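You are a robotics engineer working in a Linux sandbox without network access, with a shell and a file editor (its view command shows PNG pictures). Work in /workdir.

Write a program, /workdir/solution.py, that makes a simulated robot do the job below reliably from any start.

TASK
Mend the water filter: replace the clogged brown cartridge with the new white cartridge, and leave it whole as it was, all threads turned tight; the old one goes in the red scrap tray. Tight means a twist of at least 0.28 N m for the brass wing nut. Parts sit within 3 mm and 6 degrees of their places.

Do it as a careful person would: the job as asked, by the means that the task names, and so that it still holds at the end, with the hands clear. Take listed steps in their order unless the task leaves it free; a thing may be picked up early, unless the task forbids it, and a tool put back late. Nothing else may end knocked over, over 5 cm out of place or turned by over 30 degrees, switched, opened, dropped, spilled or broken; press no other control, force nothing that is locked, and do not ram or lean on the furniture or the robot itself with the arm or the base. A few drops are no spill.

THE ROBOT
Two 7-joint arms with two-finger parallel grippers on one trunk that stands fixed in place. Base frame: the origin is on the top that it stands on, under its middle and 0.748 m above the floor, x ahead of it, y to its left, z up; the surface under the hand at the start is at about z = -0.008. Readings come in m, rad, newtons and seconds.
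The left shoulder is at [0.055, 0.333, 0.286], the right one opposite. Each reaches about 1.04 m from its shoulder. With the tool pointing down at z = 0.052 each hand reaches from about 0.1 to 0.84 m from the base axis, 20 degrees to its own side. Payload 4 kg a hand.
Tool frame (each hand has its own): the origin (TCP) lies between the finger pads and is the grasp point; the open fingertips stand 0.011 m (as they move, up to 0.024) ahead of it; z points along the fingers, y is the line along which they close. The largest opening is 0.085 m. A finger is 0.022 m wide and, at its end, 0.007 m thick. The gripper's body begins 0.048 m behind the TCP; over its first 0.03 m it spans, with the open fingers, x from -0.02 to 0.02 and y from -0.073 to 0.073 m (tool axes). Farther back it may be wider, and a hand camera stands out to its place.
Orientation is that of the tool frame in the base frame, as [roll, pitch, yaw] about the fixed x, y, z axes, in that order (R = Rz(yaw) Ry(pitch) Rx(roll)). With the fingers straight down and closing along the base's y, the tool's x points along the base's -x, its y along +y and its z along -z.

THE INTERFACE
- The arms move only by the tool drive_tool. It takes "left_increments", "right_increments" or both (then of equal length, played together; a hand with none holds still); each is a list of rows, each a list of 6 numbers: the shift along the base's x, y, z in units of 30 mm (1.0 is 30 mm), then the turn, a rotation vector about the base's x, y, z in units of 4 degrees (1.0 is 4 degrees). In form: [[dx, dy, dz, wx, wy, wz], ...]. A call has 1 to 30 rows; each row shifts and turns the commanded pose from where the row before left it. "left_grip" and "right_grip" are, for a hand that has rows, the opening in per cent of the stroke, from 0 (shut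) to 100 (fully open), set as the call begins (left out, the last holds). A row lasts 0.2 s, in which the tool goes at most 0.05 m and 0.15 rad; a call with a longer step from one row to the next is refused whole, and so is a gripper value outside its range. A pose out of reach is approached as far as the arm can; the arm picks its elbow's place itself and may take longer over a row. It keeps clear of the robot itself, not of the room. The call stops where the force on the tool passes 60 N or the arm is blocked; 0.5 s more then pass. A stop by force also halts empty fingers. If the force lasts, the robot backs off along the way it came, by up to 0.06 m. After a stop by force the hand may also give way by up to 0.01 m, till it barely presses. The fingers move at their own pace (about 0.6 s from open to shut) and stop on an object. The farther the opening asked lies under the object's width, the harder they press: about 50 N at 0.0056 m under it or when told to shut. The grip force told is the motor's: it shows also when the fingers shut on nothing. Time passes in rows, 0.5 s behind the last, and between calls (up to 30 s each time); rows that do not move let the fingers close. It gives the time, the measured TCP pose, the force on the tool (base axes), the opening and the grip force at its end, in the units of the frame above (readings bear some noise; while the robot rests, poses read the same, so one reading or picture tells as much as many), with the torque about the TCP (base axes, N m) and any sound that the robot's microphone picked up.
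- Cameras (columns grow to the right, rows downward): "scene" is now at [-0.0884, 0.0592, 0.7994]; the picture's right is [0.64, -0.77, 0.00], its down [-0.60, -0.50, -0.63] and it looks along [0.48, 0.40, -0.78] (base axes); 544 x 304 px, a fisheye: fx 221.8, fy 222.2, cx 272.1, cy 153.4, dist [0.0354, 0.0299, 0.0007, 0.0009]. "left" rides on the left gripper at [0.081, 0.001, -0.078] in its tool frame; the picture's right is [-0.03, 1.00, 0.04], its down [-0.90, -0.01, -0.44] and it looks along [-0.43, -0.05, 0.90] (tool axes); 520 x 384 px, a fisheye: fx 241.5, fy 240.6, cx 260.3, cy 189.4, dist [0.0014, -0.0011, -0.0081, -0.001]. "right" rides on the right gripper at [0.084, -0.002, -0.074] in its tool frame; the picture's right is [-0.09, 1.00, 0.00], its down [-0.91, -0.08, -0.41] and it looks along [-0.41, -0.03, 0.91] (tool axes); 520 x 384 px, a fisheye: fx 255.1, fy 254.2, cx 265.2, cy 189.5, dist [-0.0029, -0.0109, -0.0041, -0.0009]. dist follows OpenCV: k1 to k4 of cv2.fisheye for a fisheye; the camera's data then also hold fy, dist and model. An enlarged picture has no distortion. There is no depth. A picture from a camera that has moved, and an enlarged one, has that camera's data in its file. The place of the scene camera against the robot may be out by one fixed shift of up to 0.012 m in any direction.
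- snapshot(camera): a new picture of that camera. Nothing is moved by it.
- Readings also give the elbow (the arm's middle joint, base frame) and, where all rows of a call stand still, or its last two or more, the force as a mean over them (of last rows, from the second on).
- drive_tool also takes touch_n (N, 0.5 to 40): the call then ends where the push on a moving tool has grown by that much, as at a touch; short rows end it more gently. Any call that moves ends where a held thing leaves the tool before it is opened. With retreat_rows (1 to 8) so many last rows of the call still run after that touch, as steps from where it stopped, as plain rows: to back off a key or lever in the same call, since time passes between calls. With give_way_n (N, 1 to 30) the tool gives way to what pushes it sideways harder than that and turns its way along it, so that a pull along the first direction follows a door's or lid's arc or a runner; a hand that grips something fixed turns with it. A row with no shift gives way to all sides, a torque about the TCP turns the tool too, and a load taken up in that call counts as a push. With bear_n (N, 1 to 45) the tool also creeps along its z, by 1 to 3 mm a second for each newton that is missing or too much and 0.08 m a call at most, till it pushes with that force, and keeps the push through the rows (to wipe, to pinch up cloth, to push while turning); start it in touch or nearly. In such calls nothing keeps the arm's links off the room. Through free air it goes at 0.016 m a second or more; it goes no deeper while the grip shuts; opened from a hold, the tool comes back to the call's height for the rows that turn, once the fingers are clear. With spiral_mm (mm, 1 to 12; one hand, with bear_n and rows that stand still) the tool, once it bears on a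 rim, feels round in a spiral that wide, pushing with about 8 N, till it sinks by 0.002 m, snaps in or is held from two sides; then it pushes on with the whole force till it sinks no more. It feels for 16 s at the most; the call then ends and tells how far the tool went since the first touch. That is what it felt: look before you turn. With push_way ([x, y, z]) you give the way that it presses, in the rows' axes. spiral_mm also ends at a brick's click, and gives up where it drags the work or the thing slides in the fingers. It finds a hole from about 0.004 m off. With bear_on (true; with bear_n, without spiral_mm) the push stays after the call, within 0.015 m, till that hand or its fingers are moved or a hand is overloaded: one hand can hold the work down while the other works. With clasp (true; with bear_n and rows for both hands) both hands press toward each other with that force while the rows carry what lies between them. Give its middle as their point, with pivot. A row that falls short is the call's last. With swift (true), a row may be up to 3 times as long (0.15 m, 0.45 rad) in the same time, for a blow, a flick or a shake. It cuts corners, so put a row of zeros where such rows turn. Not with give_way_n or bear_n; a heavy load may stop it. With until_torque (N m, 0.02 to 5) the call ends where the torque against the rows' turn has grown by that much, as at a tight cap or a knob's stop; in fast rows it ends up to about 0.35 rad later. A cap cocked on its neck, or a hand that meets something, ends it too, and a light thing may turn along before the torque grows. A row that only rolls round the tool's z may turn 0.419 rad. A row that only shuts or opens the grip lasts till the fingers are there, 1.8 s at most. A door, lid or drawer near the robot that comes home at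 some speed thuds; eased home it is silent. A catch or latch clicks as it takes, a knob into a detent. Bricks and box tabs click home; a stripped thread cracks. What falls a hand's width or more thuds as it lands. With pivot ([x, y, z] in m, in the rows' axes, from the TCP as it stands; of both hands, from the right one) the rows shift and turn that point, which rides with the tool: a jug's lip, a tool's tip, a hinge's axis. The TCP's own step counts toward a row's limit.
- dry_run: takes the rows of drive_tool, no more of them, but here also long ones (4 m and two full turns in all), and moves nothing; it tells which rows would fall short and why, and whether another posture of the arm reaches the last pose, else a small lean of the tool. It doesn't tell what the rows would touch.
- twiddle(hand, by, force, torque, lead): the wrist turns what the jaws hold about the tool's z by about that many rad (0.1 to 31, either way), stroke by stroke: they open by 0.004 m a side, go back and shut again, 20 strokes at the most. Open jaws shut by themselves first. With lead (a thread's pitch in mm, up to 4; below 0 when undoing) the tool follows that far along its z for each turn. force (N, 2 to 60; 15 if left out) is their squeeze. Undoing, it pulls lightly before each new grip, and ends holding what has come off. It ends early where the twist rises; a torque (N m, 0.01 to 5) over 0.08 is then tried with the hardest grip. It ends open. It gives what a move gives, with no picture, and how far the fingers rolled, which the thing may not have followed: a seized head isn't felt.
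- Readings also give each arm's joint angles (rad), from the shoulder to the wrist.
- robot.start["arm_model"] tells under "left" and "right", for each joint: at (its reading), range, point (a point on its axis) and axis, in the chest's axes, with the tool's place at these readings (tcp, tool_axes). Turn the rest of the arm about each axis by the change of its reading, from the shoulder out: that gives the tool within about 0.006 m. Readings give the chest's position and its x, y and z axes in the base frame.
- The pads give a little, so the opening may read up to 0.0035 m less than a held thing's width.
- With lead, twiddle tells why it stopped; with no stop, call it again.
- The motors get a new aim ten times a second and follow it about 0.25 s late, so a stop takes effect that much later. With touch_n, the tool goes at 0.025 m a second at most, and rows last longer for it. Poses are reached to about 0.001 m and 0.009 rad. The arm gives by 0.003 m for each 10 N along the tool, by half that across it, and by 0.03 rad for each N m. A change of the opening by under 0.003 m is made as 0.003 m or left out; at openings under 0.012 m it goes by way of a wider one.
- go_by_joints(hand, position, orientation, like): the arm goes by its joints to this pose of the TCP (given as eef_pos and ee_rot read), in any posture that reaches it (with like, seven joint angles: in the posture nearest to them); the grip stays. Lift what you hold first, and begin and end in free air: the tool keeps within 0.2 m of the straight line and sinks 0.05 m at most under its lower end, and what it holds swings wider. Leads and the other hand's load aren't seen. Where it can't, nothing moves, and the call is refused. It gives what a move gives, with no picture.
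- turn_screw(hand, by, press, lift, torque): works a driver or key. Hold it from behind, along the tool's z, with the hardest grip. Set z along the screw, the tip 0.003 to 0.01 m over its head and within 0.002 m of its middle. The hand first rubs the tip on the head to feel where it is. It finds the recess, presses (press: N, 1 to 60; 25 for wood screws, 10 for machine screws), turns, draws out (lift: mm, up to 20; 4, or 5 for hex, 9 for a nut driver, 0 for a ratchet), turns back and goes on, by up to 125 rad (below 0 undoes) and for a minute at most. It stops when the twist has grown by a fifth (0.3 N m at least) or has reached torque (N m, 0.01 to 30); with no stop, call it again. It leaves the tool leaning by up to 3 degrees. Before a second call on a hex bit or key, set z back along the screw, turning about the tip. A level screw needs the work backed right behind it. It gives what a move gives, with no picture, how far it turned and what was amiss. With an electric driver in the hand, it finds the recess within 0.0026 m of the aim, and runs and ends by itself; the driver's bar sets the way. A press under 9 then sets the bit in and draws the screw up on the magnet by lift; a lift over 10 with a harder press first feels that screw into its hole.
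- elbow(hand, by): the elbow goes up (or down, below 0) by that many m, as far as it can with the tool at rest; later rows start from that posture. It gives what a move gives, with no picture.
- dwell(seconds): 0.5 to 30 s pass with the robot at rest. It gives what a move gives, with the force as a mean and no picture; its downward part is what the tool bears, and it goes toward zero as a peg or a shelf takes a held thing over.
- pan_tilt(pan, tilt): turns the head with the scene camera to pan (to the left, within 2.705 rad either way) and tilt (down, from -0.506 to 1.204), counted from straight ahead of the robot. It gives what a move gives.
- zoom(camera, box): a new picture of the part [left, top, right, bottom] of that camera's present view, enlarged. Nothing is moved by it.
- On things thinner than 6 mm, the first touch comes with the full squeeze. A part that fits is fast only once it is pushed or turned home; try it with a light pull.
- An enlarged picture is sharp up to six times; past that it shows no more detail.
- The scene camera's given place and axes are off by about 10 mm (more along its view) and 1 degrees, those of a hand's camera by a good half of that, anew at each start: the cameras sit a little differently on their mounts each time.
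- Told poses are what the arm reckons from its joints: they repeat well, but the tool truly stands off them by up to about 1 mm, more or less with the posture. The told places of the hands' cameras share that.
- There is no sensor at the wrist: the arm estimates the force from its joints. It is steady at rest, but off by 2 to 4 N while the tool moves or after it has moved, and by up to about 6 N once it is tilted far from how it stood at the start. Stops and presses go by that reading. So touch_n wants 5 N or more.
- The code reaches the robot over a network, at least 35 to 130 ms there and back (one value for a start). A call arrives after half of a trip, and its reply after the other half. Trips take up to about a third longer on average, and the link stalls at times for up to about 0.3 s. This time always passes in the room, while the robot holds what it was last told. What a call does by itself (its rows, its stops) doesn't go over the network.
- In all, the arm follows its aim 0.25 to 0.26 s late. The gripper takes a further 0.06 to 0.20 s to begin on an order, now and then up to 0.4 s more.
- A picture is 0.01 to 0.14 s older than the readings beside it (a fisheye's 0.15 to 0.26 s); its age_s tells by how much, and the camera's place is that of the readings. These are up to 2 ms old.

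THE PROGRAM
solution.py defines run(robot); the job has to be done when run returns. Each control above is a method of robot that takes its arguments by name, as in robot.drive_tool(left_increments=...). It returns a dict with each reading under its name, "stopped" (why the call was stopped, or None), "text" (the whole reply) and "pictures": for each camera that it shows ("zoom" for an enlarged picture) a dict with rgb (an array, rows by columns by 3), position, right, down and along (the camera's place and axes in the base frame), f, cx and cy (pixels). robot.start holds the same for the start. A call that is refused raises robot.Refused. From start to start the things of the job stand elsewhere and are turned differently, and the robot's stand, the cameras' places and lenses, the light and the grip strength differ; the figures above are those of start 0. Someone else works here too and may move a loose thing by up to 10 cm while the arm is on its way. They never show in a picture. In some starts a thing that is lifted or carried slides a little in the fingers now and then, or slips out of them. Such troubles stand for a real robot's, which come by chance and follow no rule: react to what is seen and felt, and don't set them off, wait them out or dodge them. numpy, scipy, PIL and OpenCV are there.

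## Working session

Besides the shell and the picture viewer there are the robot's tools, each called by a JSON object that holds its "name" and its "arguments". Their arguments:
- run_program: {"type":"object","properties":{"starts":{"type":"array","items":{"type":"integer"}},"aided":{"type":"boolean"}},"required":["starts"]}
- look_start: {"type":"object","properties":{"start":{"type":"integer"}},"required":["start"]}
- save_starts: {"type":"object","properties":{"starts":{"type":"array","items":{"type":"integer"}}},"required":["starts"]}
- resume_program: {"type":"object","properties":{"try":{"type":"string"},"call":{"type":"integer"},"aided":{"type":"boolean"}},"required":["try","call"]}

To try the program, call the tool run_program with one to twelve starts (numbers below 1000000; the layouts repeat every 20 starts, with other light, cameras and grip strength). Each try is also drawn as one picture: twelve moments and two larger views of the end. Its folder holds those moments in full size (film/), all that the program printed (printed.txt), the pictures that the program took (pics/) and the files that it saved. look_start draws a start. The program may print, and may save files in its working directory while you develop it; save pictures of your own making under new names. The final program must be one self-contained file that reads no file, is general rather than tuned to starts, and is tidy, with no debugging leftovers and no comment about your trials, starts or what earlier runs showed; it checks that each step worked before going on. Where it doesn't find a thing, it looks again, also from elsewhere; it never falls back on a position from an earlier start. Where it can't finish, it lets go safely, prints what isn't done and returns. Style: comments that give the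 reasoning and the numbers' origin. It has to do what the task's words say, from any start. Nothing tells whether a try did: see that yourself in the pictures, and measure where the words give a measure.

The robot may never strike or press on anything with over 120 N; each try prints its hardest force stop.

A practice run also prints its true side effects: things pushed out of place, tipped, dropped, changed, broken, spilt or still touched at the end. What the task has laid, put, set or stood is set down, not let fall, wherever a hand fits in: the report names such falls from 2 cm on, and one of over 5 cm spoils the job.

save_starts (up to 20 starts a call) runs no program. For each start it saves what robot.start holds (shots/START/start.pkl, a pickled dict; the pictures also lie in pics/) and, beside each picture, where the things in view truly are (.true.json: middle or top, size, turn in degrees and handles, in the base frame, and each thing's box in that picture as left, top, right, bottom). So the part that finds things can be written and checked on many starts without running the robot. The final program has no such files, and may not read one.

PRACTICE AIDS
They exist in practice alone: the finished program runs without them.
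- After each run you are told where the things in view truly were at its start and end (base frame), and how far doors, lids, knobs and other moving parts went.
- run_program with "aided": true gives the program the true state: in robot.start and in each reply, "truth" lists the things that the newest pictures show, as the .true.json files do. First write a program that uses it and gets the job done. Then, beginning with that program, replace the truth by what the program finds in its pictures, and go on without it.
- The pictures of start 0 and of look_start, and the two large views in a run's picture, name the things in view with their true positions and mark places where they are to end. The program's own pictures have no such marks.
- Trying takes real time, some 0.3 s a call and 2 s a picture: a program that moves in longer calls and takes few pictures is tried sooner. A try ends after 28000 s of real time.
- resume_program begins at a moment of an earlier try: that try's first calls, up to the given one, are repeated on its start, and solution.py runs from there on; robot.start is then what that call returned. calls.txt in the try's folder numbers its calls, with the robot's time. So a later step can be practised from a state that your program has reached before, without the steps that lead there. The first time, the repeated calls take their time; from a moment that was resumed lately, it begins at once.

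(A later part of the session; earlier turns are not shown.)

```bash
cd /workdir && cat dev/build.sh && wc -l src/* && cat src/p0_head.py src/p1_vision.py
```

```text
#!/bin/bash
# build.sh [final] [extra files]
cd /workdir; cat src/p*.py > solution.py
[ "$1" = final ] || cat dev/tail.py "$@" >> solution.py
python -m py_compile solution.py && wc -l solution.py
   89 src/p0_head.py
  297 src/p1_vision.py
   71 src/p2_survey.py
  219 src/p3_arm.py
  253 src/p4_scene.py
  578 src/p5_job.py
 1507 total
"""Replace the cartridge of the water filter."""
import copy
import math
from collections import namedtuple
from contextlib import suppress
from itertools import islice, product

import cv2
import numpy as np
from scipy.spatial.transform import Rotation

UP = np.array([0.0, 0.0, 1.0])


class Mishap(Exception):
    """A step did not give the result that it should."""


def turn(vector):
    """The rotation matrix of a rotation vector."""
    return cv2.Rodrigues(np.asarray(vector, float))[0]


def turn_between(start, end):
    """The rotation vector, in base axes, that takes one orientation to another."""
    return Rotation.from_matrix(end @ start.T).as_rotvec()


def at(place, height):
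    return np.array([place[0], place[1], height])


def apart(a, b):
    """Distance seen from above."""
    return np.linalg.norm(np.asarray(a)[..., :2] - np.asarray(b)[..., :2], axis=-1)


def bearing(vector):
    return math.atan2(vector[1], vector[0])


def heading(angle):
    return np.array([math.cos(angle), math.sin(angle), 0.0])


def wrap(angle, period=2 * math.pi):
    return (angle + period / 2) % period - period / 2


class Pose(namedtuple("Pose", "p R scale", defaults=(np.eye(3), 1.0))):
    """Place, orientation and size factor of a thing or a tool."""

    @property
    def yaw(self):
        return bearing(self.R[:, 0])

    @property
    def tilt(self):
        """The angle between its own z and the vertical."""
        return math.acos(np.clip(self.R[2, 2], -1, 1))

    def to_base(self, points):
        return self.p + self.scale * np.asarray(points) @ self.R.T

    def to_own(self, points):
        return (np.asarray(points) - self.p) @ self.R / self.scale

    def carry(self, rider):
        """The base pose of something whose pose is given in this one's frame."""
        return Pose(self.to_base(rider.p), self.R @ rider.R, rider.scale)

    def relate(self, other):
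        """Another pose in this one's frame."""
        return Pose(self.to_own(other.p), self.R.T @ other.R, other.scale)

    def shifted(self, shift):
        return self._replace(p=self.p + shift)

    def nudged(self, step):
        """Shifted, turned and resized (3 + 3 + 1 numbers)."""
        return Pose(self.p + step[:3], turn(step[3:6]) @ self.R, self.scale + step[6])


def fingertip(width):
    """How far the fingertips stand ahead of the TCP: they swing on 57.5 mm links,
    which gives the stated 11 mm when open and 24 mm when shut."""
    return math.sqrt(0.0575 ** 2 - (width / 2 - 0.0057) ** 2) - 0.033


# ---------------------------------------------------------------- shapes

def points_on(lines, eye):
    """Points along straight edges, about 1 mm apart as the eye sees them, and their directions."""
    points, ways = [], []
    for a, b in np.reshape(lines, (-1, 2, 3)):
        seen_length = np.linalg.norm(np.cross(b - a, eye - a)) / np.linalg.norm(eye - a)
        count = min(int(seen_length / 0.001), 20)
        points += [a + (k + 0.5) / count * (b - a) for k in range(count)]
        ways += [(b - a) / np.linalg.norm(b - a)] * count
    return np.reshape(points, (-1, 3)), np.reshape(ways, (-1, 3))


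class Shape:
    """The edges of a turned part, with z along its axis and the origin in its foot.

    drums: (radius, foot, top) of the solid cylinders, which have outlines and hide things;
    rings: (radius, height) of the round edges; bore: the radius of the hole through it;
    wing: corners (x, z) of a wing plate. The numbers are given in mm and kept in m.
    """
    WING_HALF = 0.0018

    def __init__(self, drums, rings, bore=0, wing=()):
        self.bore = bore / 1000
        self.drums = np.reshape(drums, (-1, 3)) / 1000
        self.rings = np.reshape(rings, (-1, 2)) / 1000
        self.wing = np.reshape(wing, (-1, 2)) / 1000

    def edges(self, eye):
        """Points on all edges and outlines for an eye at this place, and their directions."""
        points, ways = [], []
        for radius, height in self.rings:
            a = np.linspace(0, 2 * math.pi, int(np.clip(radius * 4000, 24, 64)), endpoint=False)
            points.append(np.c_[radius * np.cos(a), radius * np.sin(a), np.full_like(a, height)])
            ways.append(np.c_[-np.sin(a), np.cos(a), np.zeros_like(a)])
        lines = []
        for radius, foot, top in self.drums:
            if math.hypot(*eye[:2]) > 1.2 * radius:
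                graze = math.acos(radius / math.hypot(*eye[:2]))
                for side in (graze, -graze):
                    spot = radius * heading(bearing(eye) + side)
                    lines.append((at(spot, foot), at(spot, top)))
        for side in (1, -1):
            near, far = ([np.array([side * x, y, z]) for x, z in self.wing]
                         for y in (self.WING_HALF, -self.WING_HALF))
            lines += [*zip(near, near[1:]), *zip(far, far[1:]), *zip(near[1:-1], far[1:-1])]
        straight = points_on(lines, eye)
        return np.vstack([*points, straight[0]]), np.vstack([*ways, straight[1]])

    def extent(self, pose, way):
        """How far the part reaches from its origin in a direction of the base frame."""
        x, y, z = pose.scale * way @ pose.R
        rims = [(0, 0), *self.rings, *self.drums[:, :2], *self.drums[:, ::2]]
        return max([radius * math.hypot(x, y) + height * z for radius, height in rims]
                   + [out * abs(x) + self.WING_HALF * abs(y) + height * z for out, height in self.wing])

    def contains(self, points, skin=0.0002):
        x, y, z = np.moveaxis(points, -1, 0)
        radial = np.hypot(x, y)
        inside = np.zeros(x.shape, bool)
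        if len(self.wing):
            inside = np.abs(y) < self.WING_HALF - skin
            for a, b in zip(self.wing, np.roll(self.wing, -1, axis=0)):
                dx, dz = (b - a) / np.linalg.norm(b - a)
                inside &= dx * (z - a[1]) - dz * (np.abs(x) - a[0]) > skin
        for radius, foot, top in self.drums:
            inside |= (radial < radius - skin) & (z > foot + skin) & (z < top - skin)
        return inside & (radial > self.bore + skin)

    def own_edges(self, eye):
        """The edges that the part doesn't hide itself, found by walking from each to the eye."""
        points, ways = self.edges(eye)
        rays = (eye - points) / np.linalg.norm(eye - points, axis=1, keepdims=True)
        seen = ~self.contains(points + np.geomspace(0.0005, 0.1, 30)[:, None, None] * rays).any(axis=0)
        return points[seen], ways[seen]

    def visible_edges(self, pose, view):
        points, ways = self.own_edges(pose.to_own(view.eye))
        seen = view.shows(pose.to_base(points))
        return points[seen], ways[seen]


class Pads:
    """The outline of the two finger pads as their own hand's camera sees it, in the tool frame."""

    def __init__(self, width):
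        self.width = width

    def own_edges(self, eye):
        # A pad is 21.7 x 6.55 x 37.2 mm. Its tip has corners of radius 4.7 mm, so the
        # line of sight grazes it 1.7 mm behind the tip and 1 mm inside its edge.
        tip, half, lines = fingertip(self.width), 0.01085, []
        inner = self.width / 2 - 0.00017
        outer = inner + 0.00655
        for side in (1, -1):
            lines.append(np.array([[(-half, inner, -0.034), (-half, inner, -0.007)],
                                   [(-0.006, inner, 0), (0.006, inner, 0)],
                                   [(0.0098, inner + 0.0005, -0.0017), (0.0098, outer - 0.001, -0.0017)],
                                   [(half, outer, -0.005), (half, outer, -0.012)],
                                   [(-half, inner + 0.0003, -0.0372), (-half, inner + 0.0014, -0.0372)]])
                         * [1, side, 1] + tip * UP)
        return points_on(lines, eye)

    @staticmethod
    def visible_edges(pose, view):
        return Pads(view.width).own_edges(pose.to_own(view.eye))


# ---------------------------------------------------------------- pictures

FAINT = 3.0  # grey levels a pixel: an edge this weak is hardly told from grain and counts half


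def edge_directions(rgb):
    """For each pixel, cosine and sine of twice the angle across the edge there; both are 0 where there is none."""
    gy, gx = np.gradient(cv2.GaussianBlur(rgb, (0, 0), 1.0), axis=(0, 1))
    xx, xy, yy = (gx * gx).sum(axis=2), (gx * gy).sum(axis=2), (gy * gy).sum(axis=2)
    return cv2.GaussianBlur(np.dstack([xx - yy, 2 * xy]) / (xx + yy + (2 * FAINT) ** 2)[..., None], (0, 0), 1.0)


def sample(image, pixels):
    """The image's values at an array of (column, row) places, two-dimensional itself."""
    return cv2.remap(image, pixels.astype(np.float32), None, cv2.INTER_LINEAR)


def camera_of(picture):
    return Pose(np.array(picture["position"]), np.column_stack([picture[k] for k in ("right", "down", "along")]))


def enlarge(robot, name, lens, own, radius):
    """A view of the ball of this radius round a point given in the camera's own axes.

    `lens` is a full picture of that camera. Its fisheye is taken as ideal, which is
    near enough to choose the box; boxes under 88 px would pass the sixfold limit."""
    rows, columns = lens["rgb"].shape[:2]
    half = int(np.clip(lens["f"] * math.atan(radius / np.linalg.norm(own)), 44, rows // 2 - 8))
    middle = [lens["cx"], lens["cy"]] + lens["f"] * math.atan2(math.hypot(*own[:2]), own[2]) * heading(bearing(own))[:2]
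    column, row = (int(v) for v in np.clip(middle, half, [columns - half, rows - half]))
    reply = robot.zoom(camera=name, box=[column - half, row - half, column + half, row + half])
    return View(reply["pictures"]["zoom"])


class View:
    """An enlarged (so undistorted) picture with its camera, and the hand that it rides on."""

    def __init__(self, picture):
        self.rgb = np.asarray(picture["rgb"], np.float32)
        self.edges = edge_directions(self.rgb)
        self.focal = picture["f"]
        self.centre = np.array([picture["cx"], picture["cy"]])
        self.camera = camera_of(picture)
        self.tool = self.width = None

    @property
    def eye(self):
        return self.camera.p

    def project(self, points):
        own = self.camera.to_own(points)
        return self.centre + self.focal * own[..., :2] / np.maximum(own[..., 2:], 0.001)

    def normals(self, points, ways):
        """Unit vectors in the picture across edges that run through the points."""
        along = self.project(points + 0.0001 * ways) - self.project(points)
        return along[..., ::-1] * [1, -1] / (np.linalg.norm(along, axis=-1, keepdims=True) + 1e-12)

    def pixel_size(self, point):
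        return self.camera.to_own(point)[2] / self.focal

    def reduced(self, point, pixel_size):
        """The same view with pixels that are this large at a point, or as they are if they are larger."""
        small, factor = copy.copy(self), min(self.pixel_size(point) / pixel_size, 1.0)
        small.rgb = cv2.resize(self.rgb, None, fx=factor, fy=factor, interpolation=cv2.INTER_AREA)
        small.edges = edge_directions(small.rgb)
        small.focal, small.centre = factor * self.focal, factor * (self.centre + 0.5) - 0.5
        return small

    def shows(self, points):
        """Which points lie in the picture and not behind the camera's own fingers or palm."""
        pixels = self.project(points)
        shown = ((pixels > 4) & (pixels < np.array(self.rgb.shape[1::-1]) - 5)).all(axis=-1)
        if self.tool is None:
            return shown
        eye, own = self.tool.to_own(self.eye), self.tool.to_own(points)
        tip, pad = fingertip(self.width), self.width / 2
        # The line of sight is tested where it crosses planes through the hand's thickness.
        for x in (-0.019, -0.011, -0.005, 0.0, 0.005, 0.011, 0.019):
            share = (eye[0] - x) / np.maximum(eye[0] - own[..., :1], 1e-6)
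            _, y, z = np.moveaxis(eye + share * (own - eye), -1, 0)
            y = np.abs(y)
            hand = (z < -0.046) | (z < tip - 0.04) & (y > pad)
            if abs(x) < 0.012:
                hand |= (z < tip + 0.001) & (y > pad - 0.001) & (y < pad + 0.009 + 0.6 * (tip - z))
            shown &= ~(hand & (share[..., 0] < 1))
        return shown


# ---------------------------------------------------------------- fitting shapes to pictures

# Model points (own frame), the edge pixels found for them, the normals there, how well each counts.
Match = namedtuple("Match", "view points pixels normals weights")


def match_edges(view, pose, points, ways, reach):
    """For each model point, the likeliest edge within about `reach` pixels across its line."""
    places = pose.to_base(points)
    pixels, normals = view.project(places), view.normals(places, ways @ pose.R.T)
    offsets = np.arange(-math.ceil(2 * reach) - 3, math.ceil(2 * reach) + 4)
    strip = pixels[:, None] + offsets[:, None] * normals[:, None]
    along = (normals[:, ::-1] * [1, -1])[:, None]
    # Averaging along the edge calms the grain and blurs edges that run another way.
    colours = np.array([sample(view.rgb, strip + k * along) for k in (-3, -1.5, 0, 1.5, 3)])
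    across = np.linalg.norm(np.gradient(colours.mean(axis=0), axis=1), axis=2)
    askew = np.linalg.norm(colours[3:].mean(axis=0) - colours[:2].mean(axis=0), axis=2) / 4.5
    before, here, after = across[:, :-2], across[:, 1:-1], across[:, 2:]
    strength = np.maximum(here - 1.5 * askew[:, 1:-1], 0) * ((here >= before) & (here > after))
    nearness = np.exp(-0.5 * (offsets[1:-1] / reach) ** 2)
    best = np.arange(len(points)), np.argmax(np.sqrt(strength) * nearness, axis=1)
    peak = 0.5 * (after[best] - before[best]) / np.maximum(2 * here[best] - before[best] - after[best], 1e-6)
    found = pixels + (offsets[1:-1][best[1]] + np.clip(peak, -1, 1))[:, None] * normals
    return Match(view, points, found, normals, strength[best] ** 2 / (strength[best] ** 2 + FAINT ** 2))


def misses(match, pose):
    gap = match.view.project(pose.to_base(match.points)) - match.pixels
    return (gap * match.normals).sum(axis=1)


def solve(errors, weights, slack, step, reach):
    """Robust least squares. `slack` tells how far each number may be off zero; 0 holds it there."""
    free = np.flatnonzero(slack)
    step = step.copy()
    for _ in range(3):
        now = errors(step)
        slope = np.column_stack([(errors(step + 1e-3 * slack[k] * np.eye(len(step))[k]) - now) / 1e-3
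                                 for k in free])
        weighted = slope.T * weights / (1 + (now / reach) ** 2) / reach ** 2
        step[free] -= slack[free] * np.linalg.solve(weighted @ slope + np.eye(len(free)),
                                                    weighted @ now + step[free] / slack[free])
    return step


def slack(across=0.005, height=0.0, tilt=0.0, yaw=0.0, size=0.0):
    return np.array([across, across, height, tilt, tilt, yaw, size])


def fit(shape, guess, views, freedom, reaches=(6, 4, 2.5, 1.5, 1.5)):
    """The pose near the guess that lays the shape's edges on the pictures' edges,
    and the share of its visible edges that then lie on one."""
    step = np.zeros(7)
    for reach in reaches:
        pose = guess.nudged(step)
        edges = [(view, *shape.visible_edges(pose, view)) for view in views]
        matches = [match_edges(view, pose, points, ways, reach) for view, points, ways in edges
                   if len(points) > 15]
        if not matches:
            return guess, 0.0
        weights = np.concatenate([m.weights for m in matches])

        def errors(trial):
            return np.concatenate([misses(m, guess.nudged(trial)) for m in matches])

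        step = solve(errors, weights, freedom, step, reach / 2)
    # An edge counts as found within 1.2 px, or in a close view within 0.3 mm.
    near = np.concatenate([np.full(len(m.points), max(1.2, 0.0003 / m.view.pixel_size(guess.p))) for m in matches])
    return guess.nudged(step), float(np.mean(weights * (np.abs(errors(step)) < near)))


def likeness(shape, pose, view, shifts):
    """A score for each of a grid of small shifts of the pose. A model point counts +1 on an edge
    of its own direction and -1 on one across it, so that wood grain and clutter average out."""
    points, ways = (array[::2] for array in shape.own_edges(pose.to_own(view.eye)))
    points = pose.to_base(points)
    x, y, z = np.moveaxis(shifts @ view.camera.R, -1, 0).astype(np.float32)
    score = np.zeros(x.shape)
    for (px, py, pz), (nx, ny) in zip(view.camera.to_own(points).tolist(), view.normals(points, ways @ pose.R.T)):
        zoom = float(view.focal) / np.maximum(z + pz, 0.001)
        columns, rows = (x + px) * zoom + float(view.centre[0]), (y + py) * zoom + float(view.centre[1])
        score += cv2.remap(view.edges, columns, rows, cv2.INTER_LINEAR) @ np.float32([nx * nx - ny * ny, 2 * nx * ny])
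    return score / len(points)


def candidates(shape, guess, view, span, count=5):
    """The best places for the shape within `span` of the guess, at the guess's height."""
    cell = max(2 * view.pixel_size(guess.p), span / 100)
    steps = np.arange(-span, span + cell, cell)
    shifts = np.dstack([*np.meshgrid(steps, steps), np.zeros((len(steps),) * 2)])
    score = np.zeros(shifts.shape[:2])
    # Outlines change with the line of sight, so they are worked out anew for each tile.
    tiles = np.array_split(np.arange(len(steps)), math.ceil(2 * span / (0.3 * np.linalg.norm(view.eye - guess.p))))
    for tile in (np.ix_(rows, columns) for rows in tiles for columns in tiles):
        middle = shifts[tile].mean(axis=(0, 1))
        score[tile] = likeness(shape, guess.shifted(middle), view, shifts[tile] - middle)
    peaks = np.argwhere(score >= cv2.dilate(score, np.ones((7, 7))))
    return [guess.shifted(shifts[k]) for k in sorted(map(tuple, peaks), key=lambda k: -score[k])[:count]]
```

```bash
cd /workdir && cat src/p2_survey.py src/p3_arm.py
```

```text
# ---------------------------------------------------------------- the parts

# Sizes in mm, measured on the parts; all of them are multiplied by the size factor found on the spot.
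CARTRIDGE = Shape([(27, 0, 2.5), (26, 2.5, 89.5), (27, 89.5, 92)], [(27, 92), (12.4, 92), (27, 0), (12.4, 0)], 12.4)
CAP = Shape([(11, 0, 8), (22, 8, 12), (12, 12, 24)], [(22, 12), (22, 8), (12, 24), (4.6, 24), (11, 0), (4.6, 0)])
DOME = Shape([(40.3, 0, 117), (17, 117, 135)], [(17, 135), (4.6, 135), (17, 117), (40.6, 117), (40.3, 0)])
HUB = Shape([(8.5, 0, 11)], [(8.5, 11), (4.3, 11)])
NUT = Shape([(8.5, 0, 11)], [(8.5, 11), (4.3, 11), (8.5, 0), (4.3, 0)],
            wing=[(8.5, 0), (18.6, 12), (18.7, 21), (14, 21.5), (7.4, 11.5)])
KNOB_TOP = Shape([(17, -18, 0)], [(17, 0)])
KNOB_WITH_HUB = Shape([(17, -18, 0), (8.5, 0, 11.5)], [(17, 0), (8.5, 11.5), (4.3, 11.5)])


# ---------------------------------------------------------------- the table seen from above

AHEAD = np.array([0.28, 0.0, 0.0])  # a place on the table that both arms reach


class Plan:
    """A picture laid flat on a level plane, in cells of 4 mm."""
    CELL = 0.004

    def __init__(self, view, middle, span):
        steps = np.arange(-span, span, self.CELL)
        self.places = middle + np.dstack([*np.meshgrid(steps, steps), np.zeros((len(steps),) * 2)])
        self.shown = view.shows(self.places)
        self.rgb = cv2.medianBlur(sample(view.rgb, view.project(self.places)), 3)
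        # Ratios of the channels, as logarithms, don't change with the brightness.
        self.tint = -np.diff(np.log(self.rgb + 8), axis=2)

    def blue(self):
        return self.shown & (self.tint.sum(axis=2) < -0.3)

    def red(self):
        """The tray is over 1.8 times as red as green, and wood under 1.6; brass and brown lack blue too."""
        return self.shown & (self.tint[..., 0] > 0.6) & (self.tint[..., 1] < 0.8 * self.tint[..., 0])

    def bare(self):
        """Cells with the table's tint, which is that of most cells just ahead of the robot."""
        wood = np.median(self.tint[self.shown & (apart(self.places, AHEAD) < 0.25)], axis=0)
        off = self.tint - wood
        # Where red is overexposed, a lack of it tells nothing.
        off[..., 0] = np.where(self.rgb[..., 0] > 248, np.maximum(off[..., 0], 0), off[..., 0])
        bare = self.shown & (np.linalg.norm(off, axis=2) < 0.4 * np.linalg.norm(wood))
        return cv2.medianBlur(bare.astype(np.uint8), 7) > 0


def filter_sightings(view):
    """Where the filter may stand, the likeliest first: a blue knob 17 cm up, over a blue base,
    with bare table round it. The leaflet's pictures of it fail the last test."""
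    def share(mask, blur):
        return cv2.GaussianBlur(mask.astype(np.float32), (0, 0), blur / Plan.CELL)

    low, high = (Plan(view, at(AHEAD, height), 0.6) for height in (0.0, 0.165))
    score = share(high.blue(), 0.012) * share(low.blue(), 0.03) * share(low.bare(), 0.06)
    peaks = np.argwhere((score >= cv2.dilate(score, np.ones((25, 25)))) & (score > 1e-4))
    return [low.places[k] for k in sorted(map(tuple, peaks), key=lambda k: -score[k])[:3]]


def tray_outline(view, middle, span):
    """The corners of the tray's rim, which stands 30 mm high and measures 12 to 18 cm a side, or None."""
    plan = Plan(view, middle + 0.025 * UP, span)
    red = cv2.morphologyEx(plan.red().astype(np.uint8), cv2.MORPH_CLOSE, np.ones((5, 5)))
    blobs = cv2.findContours(red, cv2.RETR_EXTERNAL, cv2.CHAIN_APPROX_SIMPLE)[0]
    for blob in sorted(map(cv2.convexHull, blobs), key=cv2.contourArea, reverse=True):
        box = cv2.minAreaRect(blob)
        if 0.095 < min(box[1]) * Plan.CELL and max(box[1]) * Plan.CELL < 0.23:
            return plan.places[0, 0] + np.c_[cv2.boxPoints(box) * Plan.CELL, np.zeros(4)]
    return None


# ---------------------------------------------------------------- an arm

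UPPER_ARM, FOREARM, HAND = 0.4208, 0.3143, 0.3095  # between the joints of the robot's arm model
REACH = 0.727  # from the shoulder to the wrist, with the elbow still bent by 0.3 rad
STROKE = 0.085
ROW_SHIFT, ROW_TURN = 0.03, math.radians(4)  # the units of drive_tool
LEANS = -0.65, 1.25  # with the fingertips at the table, the camera or the wrist then passes it by 1 cm

# Balls round the open fingers, the palm, the wrist and the camera: x, y, z, radius in the tool frame.
HAND_BALLS = np.array(
    [(0, side * y, z, radius) for side in (1, -1)
     for y, z, radius in ((0.045, 0.005, 0.013), (0.052, -0.025, 0.02), (0.05, -0.065, 0.026))]
    + [(0, 0, -back, 0.044) for back in (0.115, 0.17, 0.22, 0.27, 0.31)] + [(0.082, 0, -0.09, 0.032)])


def pointing(yaw, lean=0.0):
    """Fingers down and the camera's side toward `yaw`; a lean swings the fingertips that way."""
    return turn(yaw * UP) @ np.diag([1.0, -1.0, -1.0]) @ turn([0, lean, 0])


def lean_of(vertical):
    """The lean at which this direction of the tool's frame points up."""
    return math.atan2(vertical[0], -vertical[2])


def squared(held):
    """A part's pose in the tool's frame once the pads have pushed it to their middle and square to them."""
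    axis = held.R[:, 2]
    held = Pose(np.zeros(3), turn(np.cross(axis, axis * [1, 0, 1]))).carry(held)
    return held._replace(p=held.p * [1, 0, 1])


class Arm:
    """One arm with its gripper and camera. `aim` follows the pose that the robot was last told."""

    def __init__(self, robot, side):
        self.robot, self.side, self.reading = robot, side, robot.start
        model = robot.start["arm_model"][side]
        self.shoulder = robot.start["chest position"] + at(model["point"][0], model["point"][1][2])
        self.sense = np.sign(model["axis"][0][2])  # the arms' rolling joints count opposite ways
        self.aim = self.tool
        self.lens = robot.start["pictures"][side]
        self.tool_from_told_camera = camera_of(self.lens).relate(self.tool)
        self.mount = self.tool.relate(camera_of(self.lens))
        self.calibrated = self.resting = False

    def read(self, name):
        return np.array(self.reading[f"{self.side}_{name}"])

    @property
    def tool(self):
        return Pose(self.read("eef_pos"), Rotation.from_euler("xyz", self.read("ee_rot")).as_matrix())

    @property
    def width(self):
        return float(self.read("gripper_width"))

    def posture(self, pose):
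        """Joint angles that reach the pose with the elbow straight up, or None.

        The bounds keep the elbow and the wrist about 0.15 rad from the ends of their ranges."""
        wrist = pose.to_base([0, 0, -HAND]) - self.shoulder
        reach, out = np.linalg.norm(wrist), math.hypot(*wrist[:2])
        if not (0.27 < reach < REACH and out > 0.15):
            return None
        elbow = math.acos((reach ** 2 - UPPER_ARM ** 2 - FOREARM ** 2) / (2 * UPPER_ARM * FOREARM))
        lift = math.atan2(out, wrist[2]) - math.atan2(FOREARM * math.sin(elbow), UPPER_ARM + FOREARM * math.cos(elbow))
        rest = (turn(bearing(wrist) * UP) @ turn([0, lift + elbow, 0])).T @ pose.R * [-1, -1, 1]
        roll = wrap(bearing(rest[:, 2]), math.pi)
        rest = turn(-roll * UP) @ rest
        bend, spin = math.atan2(rest[0, 2], rest[2, 2]), math.atan2(rest[1, 0], rest[1, 1])
        if abs(bend) > 1.9 or abs(spin) > 2.6:
            return None
        return [self.sense * bearing(wrist), lift, 0.0, elbow, -self.sense * roll, bend, -self.sense * spin]

    def all_round(self, point, lean):
        """Poses with the TCP at a point, turned about the vertical through the wrist's whole range."""
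        return [Pose(point, pointing(bearing(point - self.shoulder) + twist, lean))
                for twist in np.linspace(-2.4, 2.4, 25)]

    def balls(self, pose):
        """The room that the hand and the forearm take up at a pose: middles and radii."""
        swivel, lift = self.posture(pose)[:2]
        elbow = self.shoulder + UPPER_ARM * (math.sin(lift) * heading(self.sense * swivel) + math.cos(lift) * UP)
        forearm = np.linspace(elbow, pose.to_base([0, 0, -HAND]), 3, endpoint=False)
        return np.vstack([pose.to_base(HAND_BALLS[:, :3]), forearm]), np.r_[HAND_BALLS[:, 3], [0.05] * 3]

    def raised(self, pose, height):
        """The pose lifted toward this height, as far as the arm reaches."""
        lifted = (pose.shifted(lift * UP) for lift in np.arange(height - pose.p[2], 0, -0.002))
        return next((high for high in lifted if self.posture(high)), pose)

    def twist(self, pose):
        """How far a pose turns the hand about the vertical from the middle of its range."""
        return wrap(pose.yaw - bearing(pose.p - self.shoulder))

    def placed(self, joints):
        """The tool's pose at these joint angles."""
        place, axes = self.shoulder, np.eye(3)
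        rolls = self.sense * np.array(joints[0::2]) * [1, -1, -1, -1]
        for roll, bend, length in zip(rolls, joints[1::2], (UPPER_ARM, FOREARM, HAND)):
            axes = axes @ turn(roll * UP) @ turn([0, bend, 0])
            place = place + length * axes[:, 2]
        return Pose(place, axes @ turn(rolls[3] * UP) * [-1, -1, 1])

    def way_to(self, pose):
        """The poses that the tool passes when all joints go evenly to their posture for this one."""
        return [self.placed(joints) for joints in np.linspace(self.read("joint angles"), self.posture(pose), 31)]

    def swing(self, pose, splits=2):
        """A long move, by the joints: that also undoes the drift of the elbow in straight moves.
        Tells whether the robot had a way there.

        A move that would sag by over 1 cm, or is refused, is halved at a pose that is high enough."""
        way = self.way_to(pose)
        level = min(way[0].p[2], pose.p[2])
        halfway = self.raised(way[len(way) // 2], level)
        if not (splits and self.posture(halfway)):
            return self.go_by_joints(pose)
        if min(passed.p[2] for passed in way) > level - 0.01 and self.go_by_joints(pose):
            return True
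        return self.swing(halfway, splits - 1) and self.swing(pose, splits - 1)

    def go_by_joints(self, pose):
        try:
            self.reading = self.robot.go_by_joints(
                hand=self.side, position=pose.p.tolist(), like=[float(angle) for angle in self.posture(pose)],
                orientation=Rotation.from_matrix(pose.R).as_euler("xyz").tolist())
        except self.robot.Refused:
            return False
        self.aim, self.resting = pose, False
        if self.reading["stopped"]:
            self.aim = self.tool
            raise Mishap(self.reading["stopped"])
        return True

    def drive(self, shift=(0, 0, 0), rotation=(0, 0, 0), rows=1, **options):
        """A straight move in so many equal rows. Tells whether a touch or twist, as asked for, ended it."""
        shift, rotation = np.divide(shift, rows), np.divide(rotation, rows)
        row = np.r_[shift / ROW_SHIFT, rotation / ROW_TURN].tolist()
        self.resting = False
        for count in [30] * (rows // 30) + [rows % 30] * (rows % 30 > 0):
            self.reading = self.robot.drive_tool(**{f"{self.side}_increments": [row] * count}, **options)
            stopped = self.reading["stopped"]
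            if not stopped:
                self.aim = Pose(self.aim.p + count * shift, turn(count * rotation) @ self.aim.R)
            elif "force on the tool changed" in self.reading["text"]:
                self.aim = self.aim.shifted(shift * ((self.tool.p - self.aim.p) @ shift) / (shift @ shift))
                return True
            else:
                self.aim = self.tool
                if "torque grew" in self.reading["text"]:
                    return True
                raise Mishap(stopped)
        if "out of reach" in self.reading["text"] and np.linalg.norm(self.aim.p - self.tool.p) > 0.005:
            raise Mishap(f"the {self.side} arm fell short")
        return False

    def move(self, pose, pace=0.02, **options):
        """Straight to a pose, `pace` m a row at the most."""
        shift, rotation = pose.p - self.aim.p, turn_between(self.aim.R, pose.R)
        rows = math.ceil(max(np.linalg.norm(shift) / pace, np.linalg.norm(rotation) / 0.13, 1))
        return self.drive(shift, rotation, rows, **options)

    def spin(self, angle, rise=0.0, pace=0.4, **options):
        """Roll the upright tool about the vertical, `pace` rad a row at the most."""
        return self.drive(rise * UP, angle * UP, math.ceil(max(abs(angle) / pace, 1)), **options)

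    def lower(self, height, force=10, pace=0.005):
        """Feel down to a height. Tells whether something stood in the way.

        The force is only an estimate, so a touch counts when it comes twice at one height."""
        touched = math.inf
        while self.aim.p[2] > height + 0.0002:
            if not self.move(self.aim._replace(p=at(self.aim.p, height)), pace, touch_n=force):
                break
            if self.tool.p[2] > touched - 0.0007:
                return True
            touched = self.tool.p[2]
        return False

    def grip(self, width):
        self.drive(**{f"{self.side}_grip": 100 * min(width / STROKE, 1.0)})

    def look(self, point, radius):
        """A view round a point. Pictures are up to 0.26 s old, so the arm first comes to rest."""
        if not self.resting:
            self.drive()
            self.resting = True
        view = enlarge(self.robot, self.side, self.lens, self.tool.carry(self.mount).to_own(point), radius)
        view.tool, view.width = view.camera.carry(self.tool_from_told_camera), self.width
        view.camera = view.tool.carry(self.mount)
        return view

    def look_at_hand(self, point, radius, tool):
        """The same for what rides with the hand, as if the tool stood at the given pose."""
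        view = self.look(point, radius)
        view.tool, view.camera = tool, tool.carry(self.mount)
        return view

    def calibrate(self):
        """Find how the camera truly sits from where it sees the finger pads, at two openings.

        Its told place may be 10 mm off; this leaves about 0.3 mm across and 0.6 mm along the tool."""
        views = []
        for width, radius in ((0.05, 0.05), (STROKE, 0.07)):
            self.grip(width)
            views.append(self.look_at_hand(self.tool.p, radius, Pose(np.zeros(3), pointing(0))))
        first = views[0]
        pads = Pads(first.width)
        guesses = [candidates(pads, first.tool.shifted(lift * UP), first, 0.03, 1)[0]
                   for lift in np.linspace(-0.018, 0.018, 7)]
        seen, _ = max((fit(pads, guess, [first], slack(0.01, 0.01)) for guess in guesses), key=lambda f: f[1])
        seen, share = fit(pads, seen, views, slack(0.01, 0.01, 0.008, 0.012), (6, 4, 2.5, 1.5, 1, 0.7, 0.7))
        self.calibrated = share > 0.7
        if self.calibrated:
            self.mount = seen.relate(first.camera)
```

```bash
cd /workdir && cat src/p4_scene.py
```

```text
# ---------------------------------------------------------------- what stands where

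FILTER, TABLE, TRAY, IN_HAND, ASTRAY = "on the filter", "on the table", "in the tray", "in the hand", "astray"
ROD_TOP = 0.193  # above the table, at size 1
WALL_TOP = 0.28  # the leaflet's ridge at its highest; all unknown things are taken to be as high
LOW = 0.045  # the tray's rim and the filter's pipes are lower, and only the fingers get down to them
SURE = 0.6  # share of a part's edges that must be found in a wide view; on other things they reach about 0.5
LIKELY = 0.5  # the same where the part is expected, or has to agree with two views


def orientations(attitudes, step):
    """For pairs of a tilt and a turn about the own axis: orientations tilted to all sides, `step` rad apart."""
    return [turn(yaw * UP) @ turn([tilt, 0, 0]) @ turn(spin * UP) for tilt, spin in attitudes
            for yaw in np.arange(0, 2 * math.pi, step / max(math.sin(tilt), 0.001))]


class Part:
    """A loose part. Lengths are given in mm at size 1, heights from its foot.

    grip: the width where it is held; floor: what the fingertips must stay above;
    seat: its foot above the table when fitted; entry: where the rod's tip has to find its hole;
    waist, girth: height and width of the place to hold it by when it has fallen over;
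    leans: the hand's leans that suit it, the best first;
    falls: the ways it can lie, as tilt and turn about its own axis, in degrees;
    rocks_back: a tilt at which its middle is still well inside the edge that it then stands on."""

    def __init__(self, name, shape, place, leans, falls, rocks_back, **lengths):
        self.name, self.shape, self.place, self.pose = name, shape, place, None
        self.leans, self.falls, self.rocks_back, self.lengths = leans, falls, rocks_back, lengths

    def size(self, name):
        return self.lengths[name] / 1000 * self.pose.scale

    def middle(self, pose=None):
        return (pose or self.pose).to_base(self.lengths["height"] / 2000 * UP)

    @property
    def top(self):
        return self.pose.p[2] + self.shape.extent(self.pose, UP)

    def bottom(self, pose=None):
        return (pose or self.pose).p[2] - self.shape.extent(pose or self.pose, -UP)

    @property
    def radius(self):
        """Round its middle, seen from above."""
        return math.hypot(self.size("radius"), self.size("height") / 2 * math.sin(self.pose.tilt))

    @property
    def diagonal(self):
        return math.hypot(self.size("height"), 2 * self.size("radius"))

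    @property
    def fallen(self):
        return self.pose.tilt > 0.5

    @property
    def grip_height(self):
        """The TCP's height over the foot when it is held upright."""
        return self.size("floor") + 0.002 + fingertip(self.size("grip"))

    def resting(self, place, orientation):
        """Its pose when it rests that way with its middle over a place."""
        pose = self.pose._replace(p=np.zeros(3), R=orientation)
        return pose.shifted(place + at(-self.middle(pose), -self.bottom(pose)))

    def ways_to_rest(self):
        """Upright, and lying turned all round in steps that move its ends by 6 mm: a fit finds its way from 3 mm."""
        return orientations(np.radians([(0, 0), *self.falls]), 0.012 / self.diagonal)

    def standing_lean(self, axis):
        """The lean at which a hand leaves it standing if its axis lies this way in the tool's frame, or None."""
        lean = float(np.clip(lean_of(axis), *LEANS))
        return lean if pointing(0, lean)[2] @ axis > math.cos(self.rocks_back) else None


def best(findings):
    """Of pairs of a pose and the share of its edges that were found."""
    return max(findings, key=lambda finding: finding[1], default=(None, 0.0))


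def ranked(findings, least=0.0):
    return [pose for pose, share in sorted(findings, key=lambda finding: -finding[1]) if share > least]


def recognise(shape, guess, view, span, freedom=slack(0.005, 0.002), count=5):
    """Fits of a shape at the likeliest places near the guess, each with the share of its edges found."""
    # A standing nut is found by its hub, and its wings are then tried all round.
    by_hub = shape is NUT and guess.tilt < 0.5
    turnable = slack(0, yaw=0.15 * (shape is NUT or math.sin(guess.tilt) > 0.5))
    findings = []
    for pose in candidates(HUB if by_hub else shape, guess, view, span, count):
        if by_hub:
            pose, _ = fit(HUB, pose, [view], freedom, (3, 2))
            pose, _ = best(fit(NUT, pose._replace(R=pose.R @ turn(yaw * UP)), [view], turnable, (3,))
                           for yaw in np.radians(range(-90, 90, 10)))
        findings.append(fit(shape, pose, [view], freedom + turnable, (4, 2.5, 1.5, 1.5)))
    return findings


def locate(part, middle, views, span):
    """The part's pose, any way up, within `span` of a point, and the share of its edges found in the poorer view.

    All poses are first scored on a grid, in pictures so coarse that the steps of that grid don't matter."""
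    steps = np.linspace(-span, span, 17)
    shifts = np.stack(np.meshgrid(steps, steps, steps), axis=-1).reshape(len(steps), -1, 3)
    coarse = [view.reduced(middle, span / 16) for view in views]
    angles = range(0, 181, 10)
    attitudes = [(0, angle) for angle in angles] + part.falls if part.shape is NUT else [(angle, 0) for angle in angles]
    scored = []
    for orientation in orientations(np.radians(attitudes), math.radians(10)):
        pose = part.pose._replace(R=orientation)
        pose = pose.shifted(middle - part.middle(pose))
        score = sum(likeness(part.shape, pose, view, shifts) for view in coarse)
        scored.append((pose.shifted(shifts.reshape(-1, 3)[score.argmax()]), score.max()))
    findings, freedom = [], slack(0.01, 0.01, 0.15, 0.15)
    for pose in ranked(scored)[:16]:
        for pictures in (coarse, views):
            pose, _ = fit(part.shape, pose, pictures, freedom)
        # Two views disagree by about 1 mm at this distance, so each may shift the part by that much.
        findings.append((pose, min(fit(part.shape, pose, [view], slack(0.001, 0.001, 0.03, 0.03))[1] for view in views)))
    return best(findings)


class Scene:
    """What is known of the parts, the filter's base, the tray and the room between them."""

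    def __init__(self, shoulders):
        # The rod stands 56 mm out of a cartridge and the palm is 48 mm behind the TCP,
        # so a hand has to lean for a good hold on one.
        cartridge = dict(leans=(0.6, 0.8), falls=[(90, 0)], rocks_back=0.2,
                         height=92, radius=27, grip=54, floor=55, seat=45, entry=0, waist=65, girth=54)
        self.old = Part("old cartridge", CARTRIDGE, FILTER, **cartridge)
        self.new = Part("new cartridge", CARTRIDGE, TABLE, **cartridge)
        self.cap = Part("cap", CAP, FILTER, leans=(0, 0.35), falls=[(130, 0), (180, 0)], rocks_back=1.26,
                        height=24, radius=22, grip=24, floor=12, seat=129, entry=0, waist=10, girth=44)
        self.dome = Part("dome", DOME, FILTER, leans=(0, 0.3), falls=[(90, 0)], rocks_back=0.2,
                         height=135, radius=41, grip=34, floor=117, seat=45, entry=113, waist=130, girth=34)
        self.nut = Part("wing nut", NUT, FILTER, leans=(0,), falls=[(90, 20), (90, -20), (123, 0)], rocks_back=0.5,
                        height=22, radius=19, grip=16.5, floor=0, seat=180, entry=0, waist=16, girth=37)
        self.parts = [self.nut, self.dome, self.cap, self.old, self.new]
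        self.shoulders = shoulders
        self.base = None  # the filter's axis at the table's height, with its size factor
        self.tray = None  # corners of its rim
        self.bare = self.walls = None  # places on the table that are free; borders of what else stands there

    @property
    def table(self):
        return self.base.p[2]

    @property
    def rod_top(self):
        return self.table + ROD_TOP * self.base.scale

    @property
    def tray_floor(self):
        return at(self.tray.mean(axis=0), self.table + 0.004)

    def seat(self, part):
        return self.base._replace(p=self.base.to_base(part.lengths["seat"] / 1000 * UP))

    def in_tray(self, part):
        """Whether all of the part is inside the tray's rim."""
        to_sides = (self.tray + np.roll(self.tray, 1, axis=0)) / 2 - self.tray.mean(axis=0)
        return all((part.pose.p - self.tray_floor) @ way + part.shape.extent(part.pose, way) < way @ way
                   for way in to_sides)

    def map_table(self, view):
        """From the head's view: whatever is neither table nor a known thing counts as a wall."""
        plan = Plan(view, AHEAD, 0.75)
        bare = plan.bare()
        self.bare = plan.places[::4, ::4][bare[::4, ::4]]
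        self.bare = self.bare[self.bare[:, 0] > 0.12]  # nearer in, a hand would meet the head's mast
        known = [(self.base.p, 0.11, 0.04), (self.base.p, 0.07, 0.2), (np.zeros(3), 0.1, 0.0)]
        known += [(shoulder, 0.1, 0.4) for shoulder in self.shoulders]
        if self.tray is not None:
            known.append((self.tray_floor, 0.125, 0.0))
        if self.new.pose:
            known.append((self.new.pose.p, 0.05, 0.1))
        for place, radius, top in known:
            for height in np.linspace(0, top, 8):
                bare |= apart(plan.places + (view.eye - plan.places) * height / view.eye[2], place) < radius
        other = cv2.morphologyEx((~bare).astype(np.uint8), cv2.MORPH_OPEN, np.ones((9, 9)))
        border = np.vstack([c[::4, 0] for c in cv2.findContours(other, cv2.RETR_LIST, cv2.CHAIN_APPROX_NONE)[0]])
        self.walls = plan.places[border[:, 1], border[:, 0]]

    def posts(self, arm, skip=None):
        """All that this arm must keep clear of, as upright cylinders: x, y, radius, top.

        `skip` is the part that it goes for, or FILTER for all that is on the rod."""
        # The filter's plate with its pipes, its bowl, the head's mast, the arm's own base and the other arm.
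        posts = [(self.base.p, 0.085, 0.04), (self.base.p, 0.05, 0.06), ((-0.01, 0.0), 0.06, 1.0)]
        posts += [(shoulder, 0.05, 0.35 if shoulder is arm.shoulder else 1.0) for shoulder in self.shoulders]
        posts += [(place, 0.005, WALL_TOP) for place in self.walls]
        if skip != FILTER:
            posts.append((self.base.p, 0.005, self.rod_top))
        posts += [(part.middle(), part.radius, part.top) for part in self.parts
                  if part.pose and part is not skip and part.place not in (IN_HAND, ASTRAY, skip)]
        if self.tray is not None:
            posts += [(a + share * (b - a), 0.02, 0.035) for a, b in zip(self.tray, np.roll(self.tray, 1, axis=0))
                      for share in (0, 0.25, 0.5, 0.75)]
        return np.array([(*place[:2], radius, top) for place, radius, top in posts])

    def room(self, places, arm, skip=None):
        """How far places on the table are from everything else; low things may come 4 cm nearer."""
        posts = self.posts(arm, skip)
        room = (apart(places[..., None, :], posts) - posts[:, 2] + 0.04 * (posts[:, 3] < LOW)).min(axis=-1)
        return room * (apart(places, self.tray_floor) > 0.12)

    def parking_spots(self, arm):
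        """A few bare places near the filter, in easy reach, with 12 cm for the open hand all round.
        Each comes with the length by which it falls short of that."""
        awkward = np.maximum(np.abs(apart(self.bare, arm.shoulder) - 0.46) - 0.09, 0)
        flaws = np.maximum(0.12 - self.room(self.bare, arm), 0) + awkward + 0.1 * apart(self.bare, self.base.p)
        for _ in range(5):
            spot = self.bare[np.argmin(flaws)]
            yield at(spot, self.table), flaws.min()
            flaws[apart(self.bare, spot) < 0.05] = 1.0

    def lookouts(self, first):
        """Places to look at in a search: the given one, then more and more of the table round it."""
        places = self.bare[apart(self.bare, first) < 0.45]
        place = first
        while True:
            yield at(place, self.table)
            places = places[apart(places, place) > 0.14]
            if not len(places):
                return
            place = places[np.argmin(apart(places, first))]

    def sightings(self, part, view, place, ways, least):
        """Poses within 13 cm of a place at which the part seems to rest, the likeliest first."""
        taken = [self.base.p] + [other.middle() for other in self.parts
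                                 if other.shape is part.shape and other is not part]
        findings = [finding for way in ways
                    for finding in recognise(part.shape, part.resting(place, way), view, 0.13, count=3)]
        for pose in ranked(findings, least):
            if view.shows(part.middle(pose)) and apart(taken, part.middle(pose)).min() > 0.045:
                taken.append(part.middle(pose))
                yield part.resting(at(part.middle(pose), place[2]), pose.R)

    def spot(self, part, view):
        """Look for a standing part round its last place. Tells whether it is there, and notes where."""
        pose = next(self.sightings(part, view, at(part.middle(), self.table), [np.eye(3)], SURE), None)
        part.pose = pose or part.pose
        return pose is not None

    def update(self, view, skip=None):
        """Someone may have moved things by up to 10 cm: look for all that should be in this view.
        Tells whether any has moved."""
        shown = {part: part.pose.p for part in self.parts
                 if part.place == TABLE and part is not skip and apart(part.pose.p, view.eye) < 0.3}
        return any([self.spot(part, view) and apart(part.pose.p, before) > 0.015 for part, before in shown.items()])
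```

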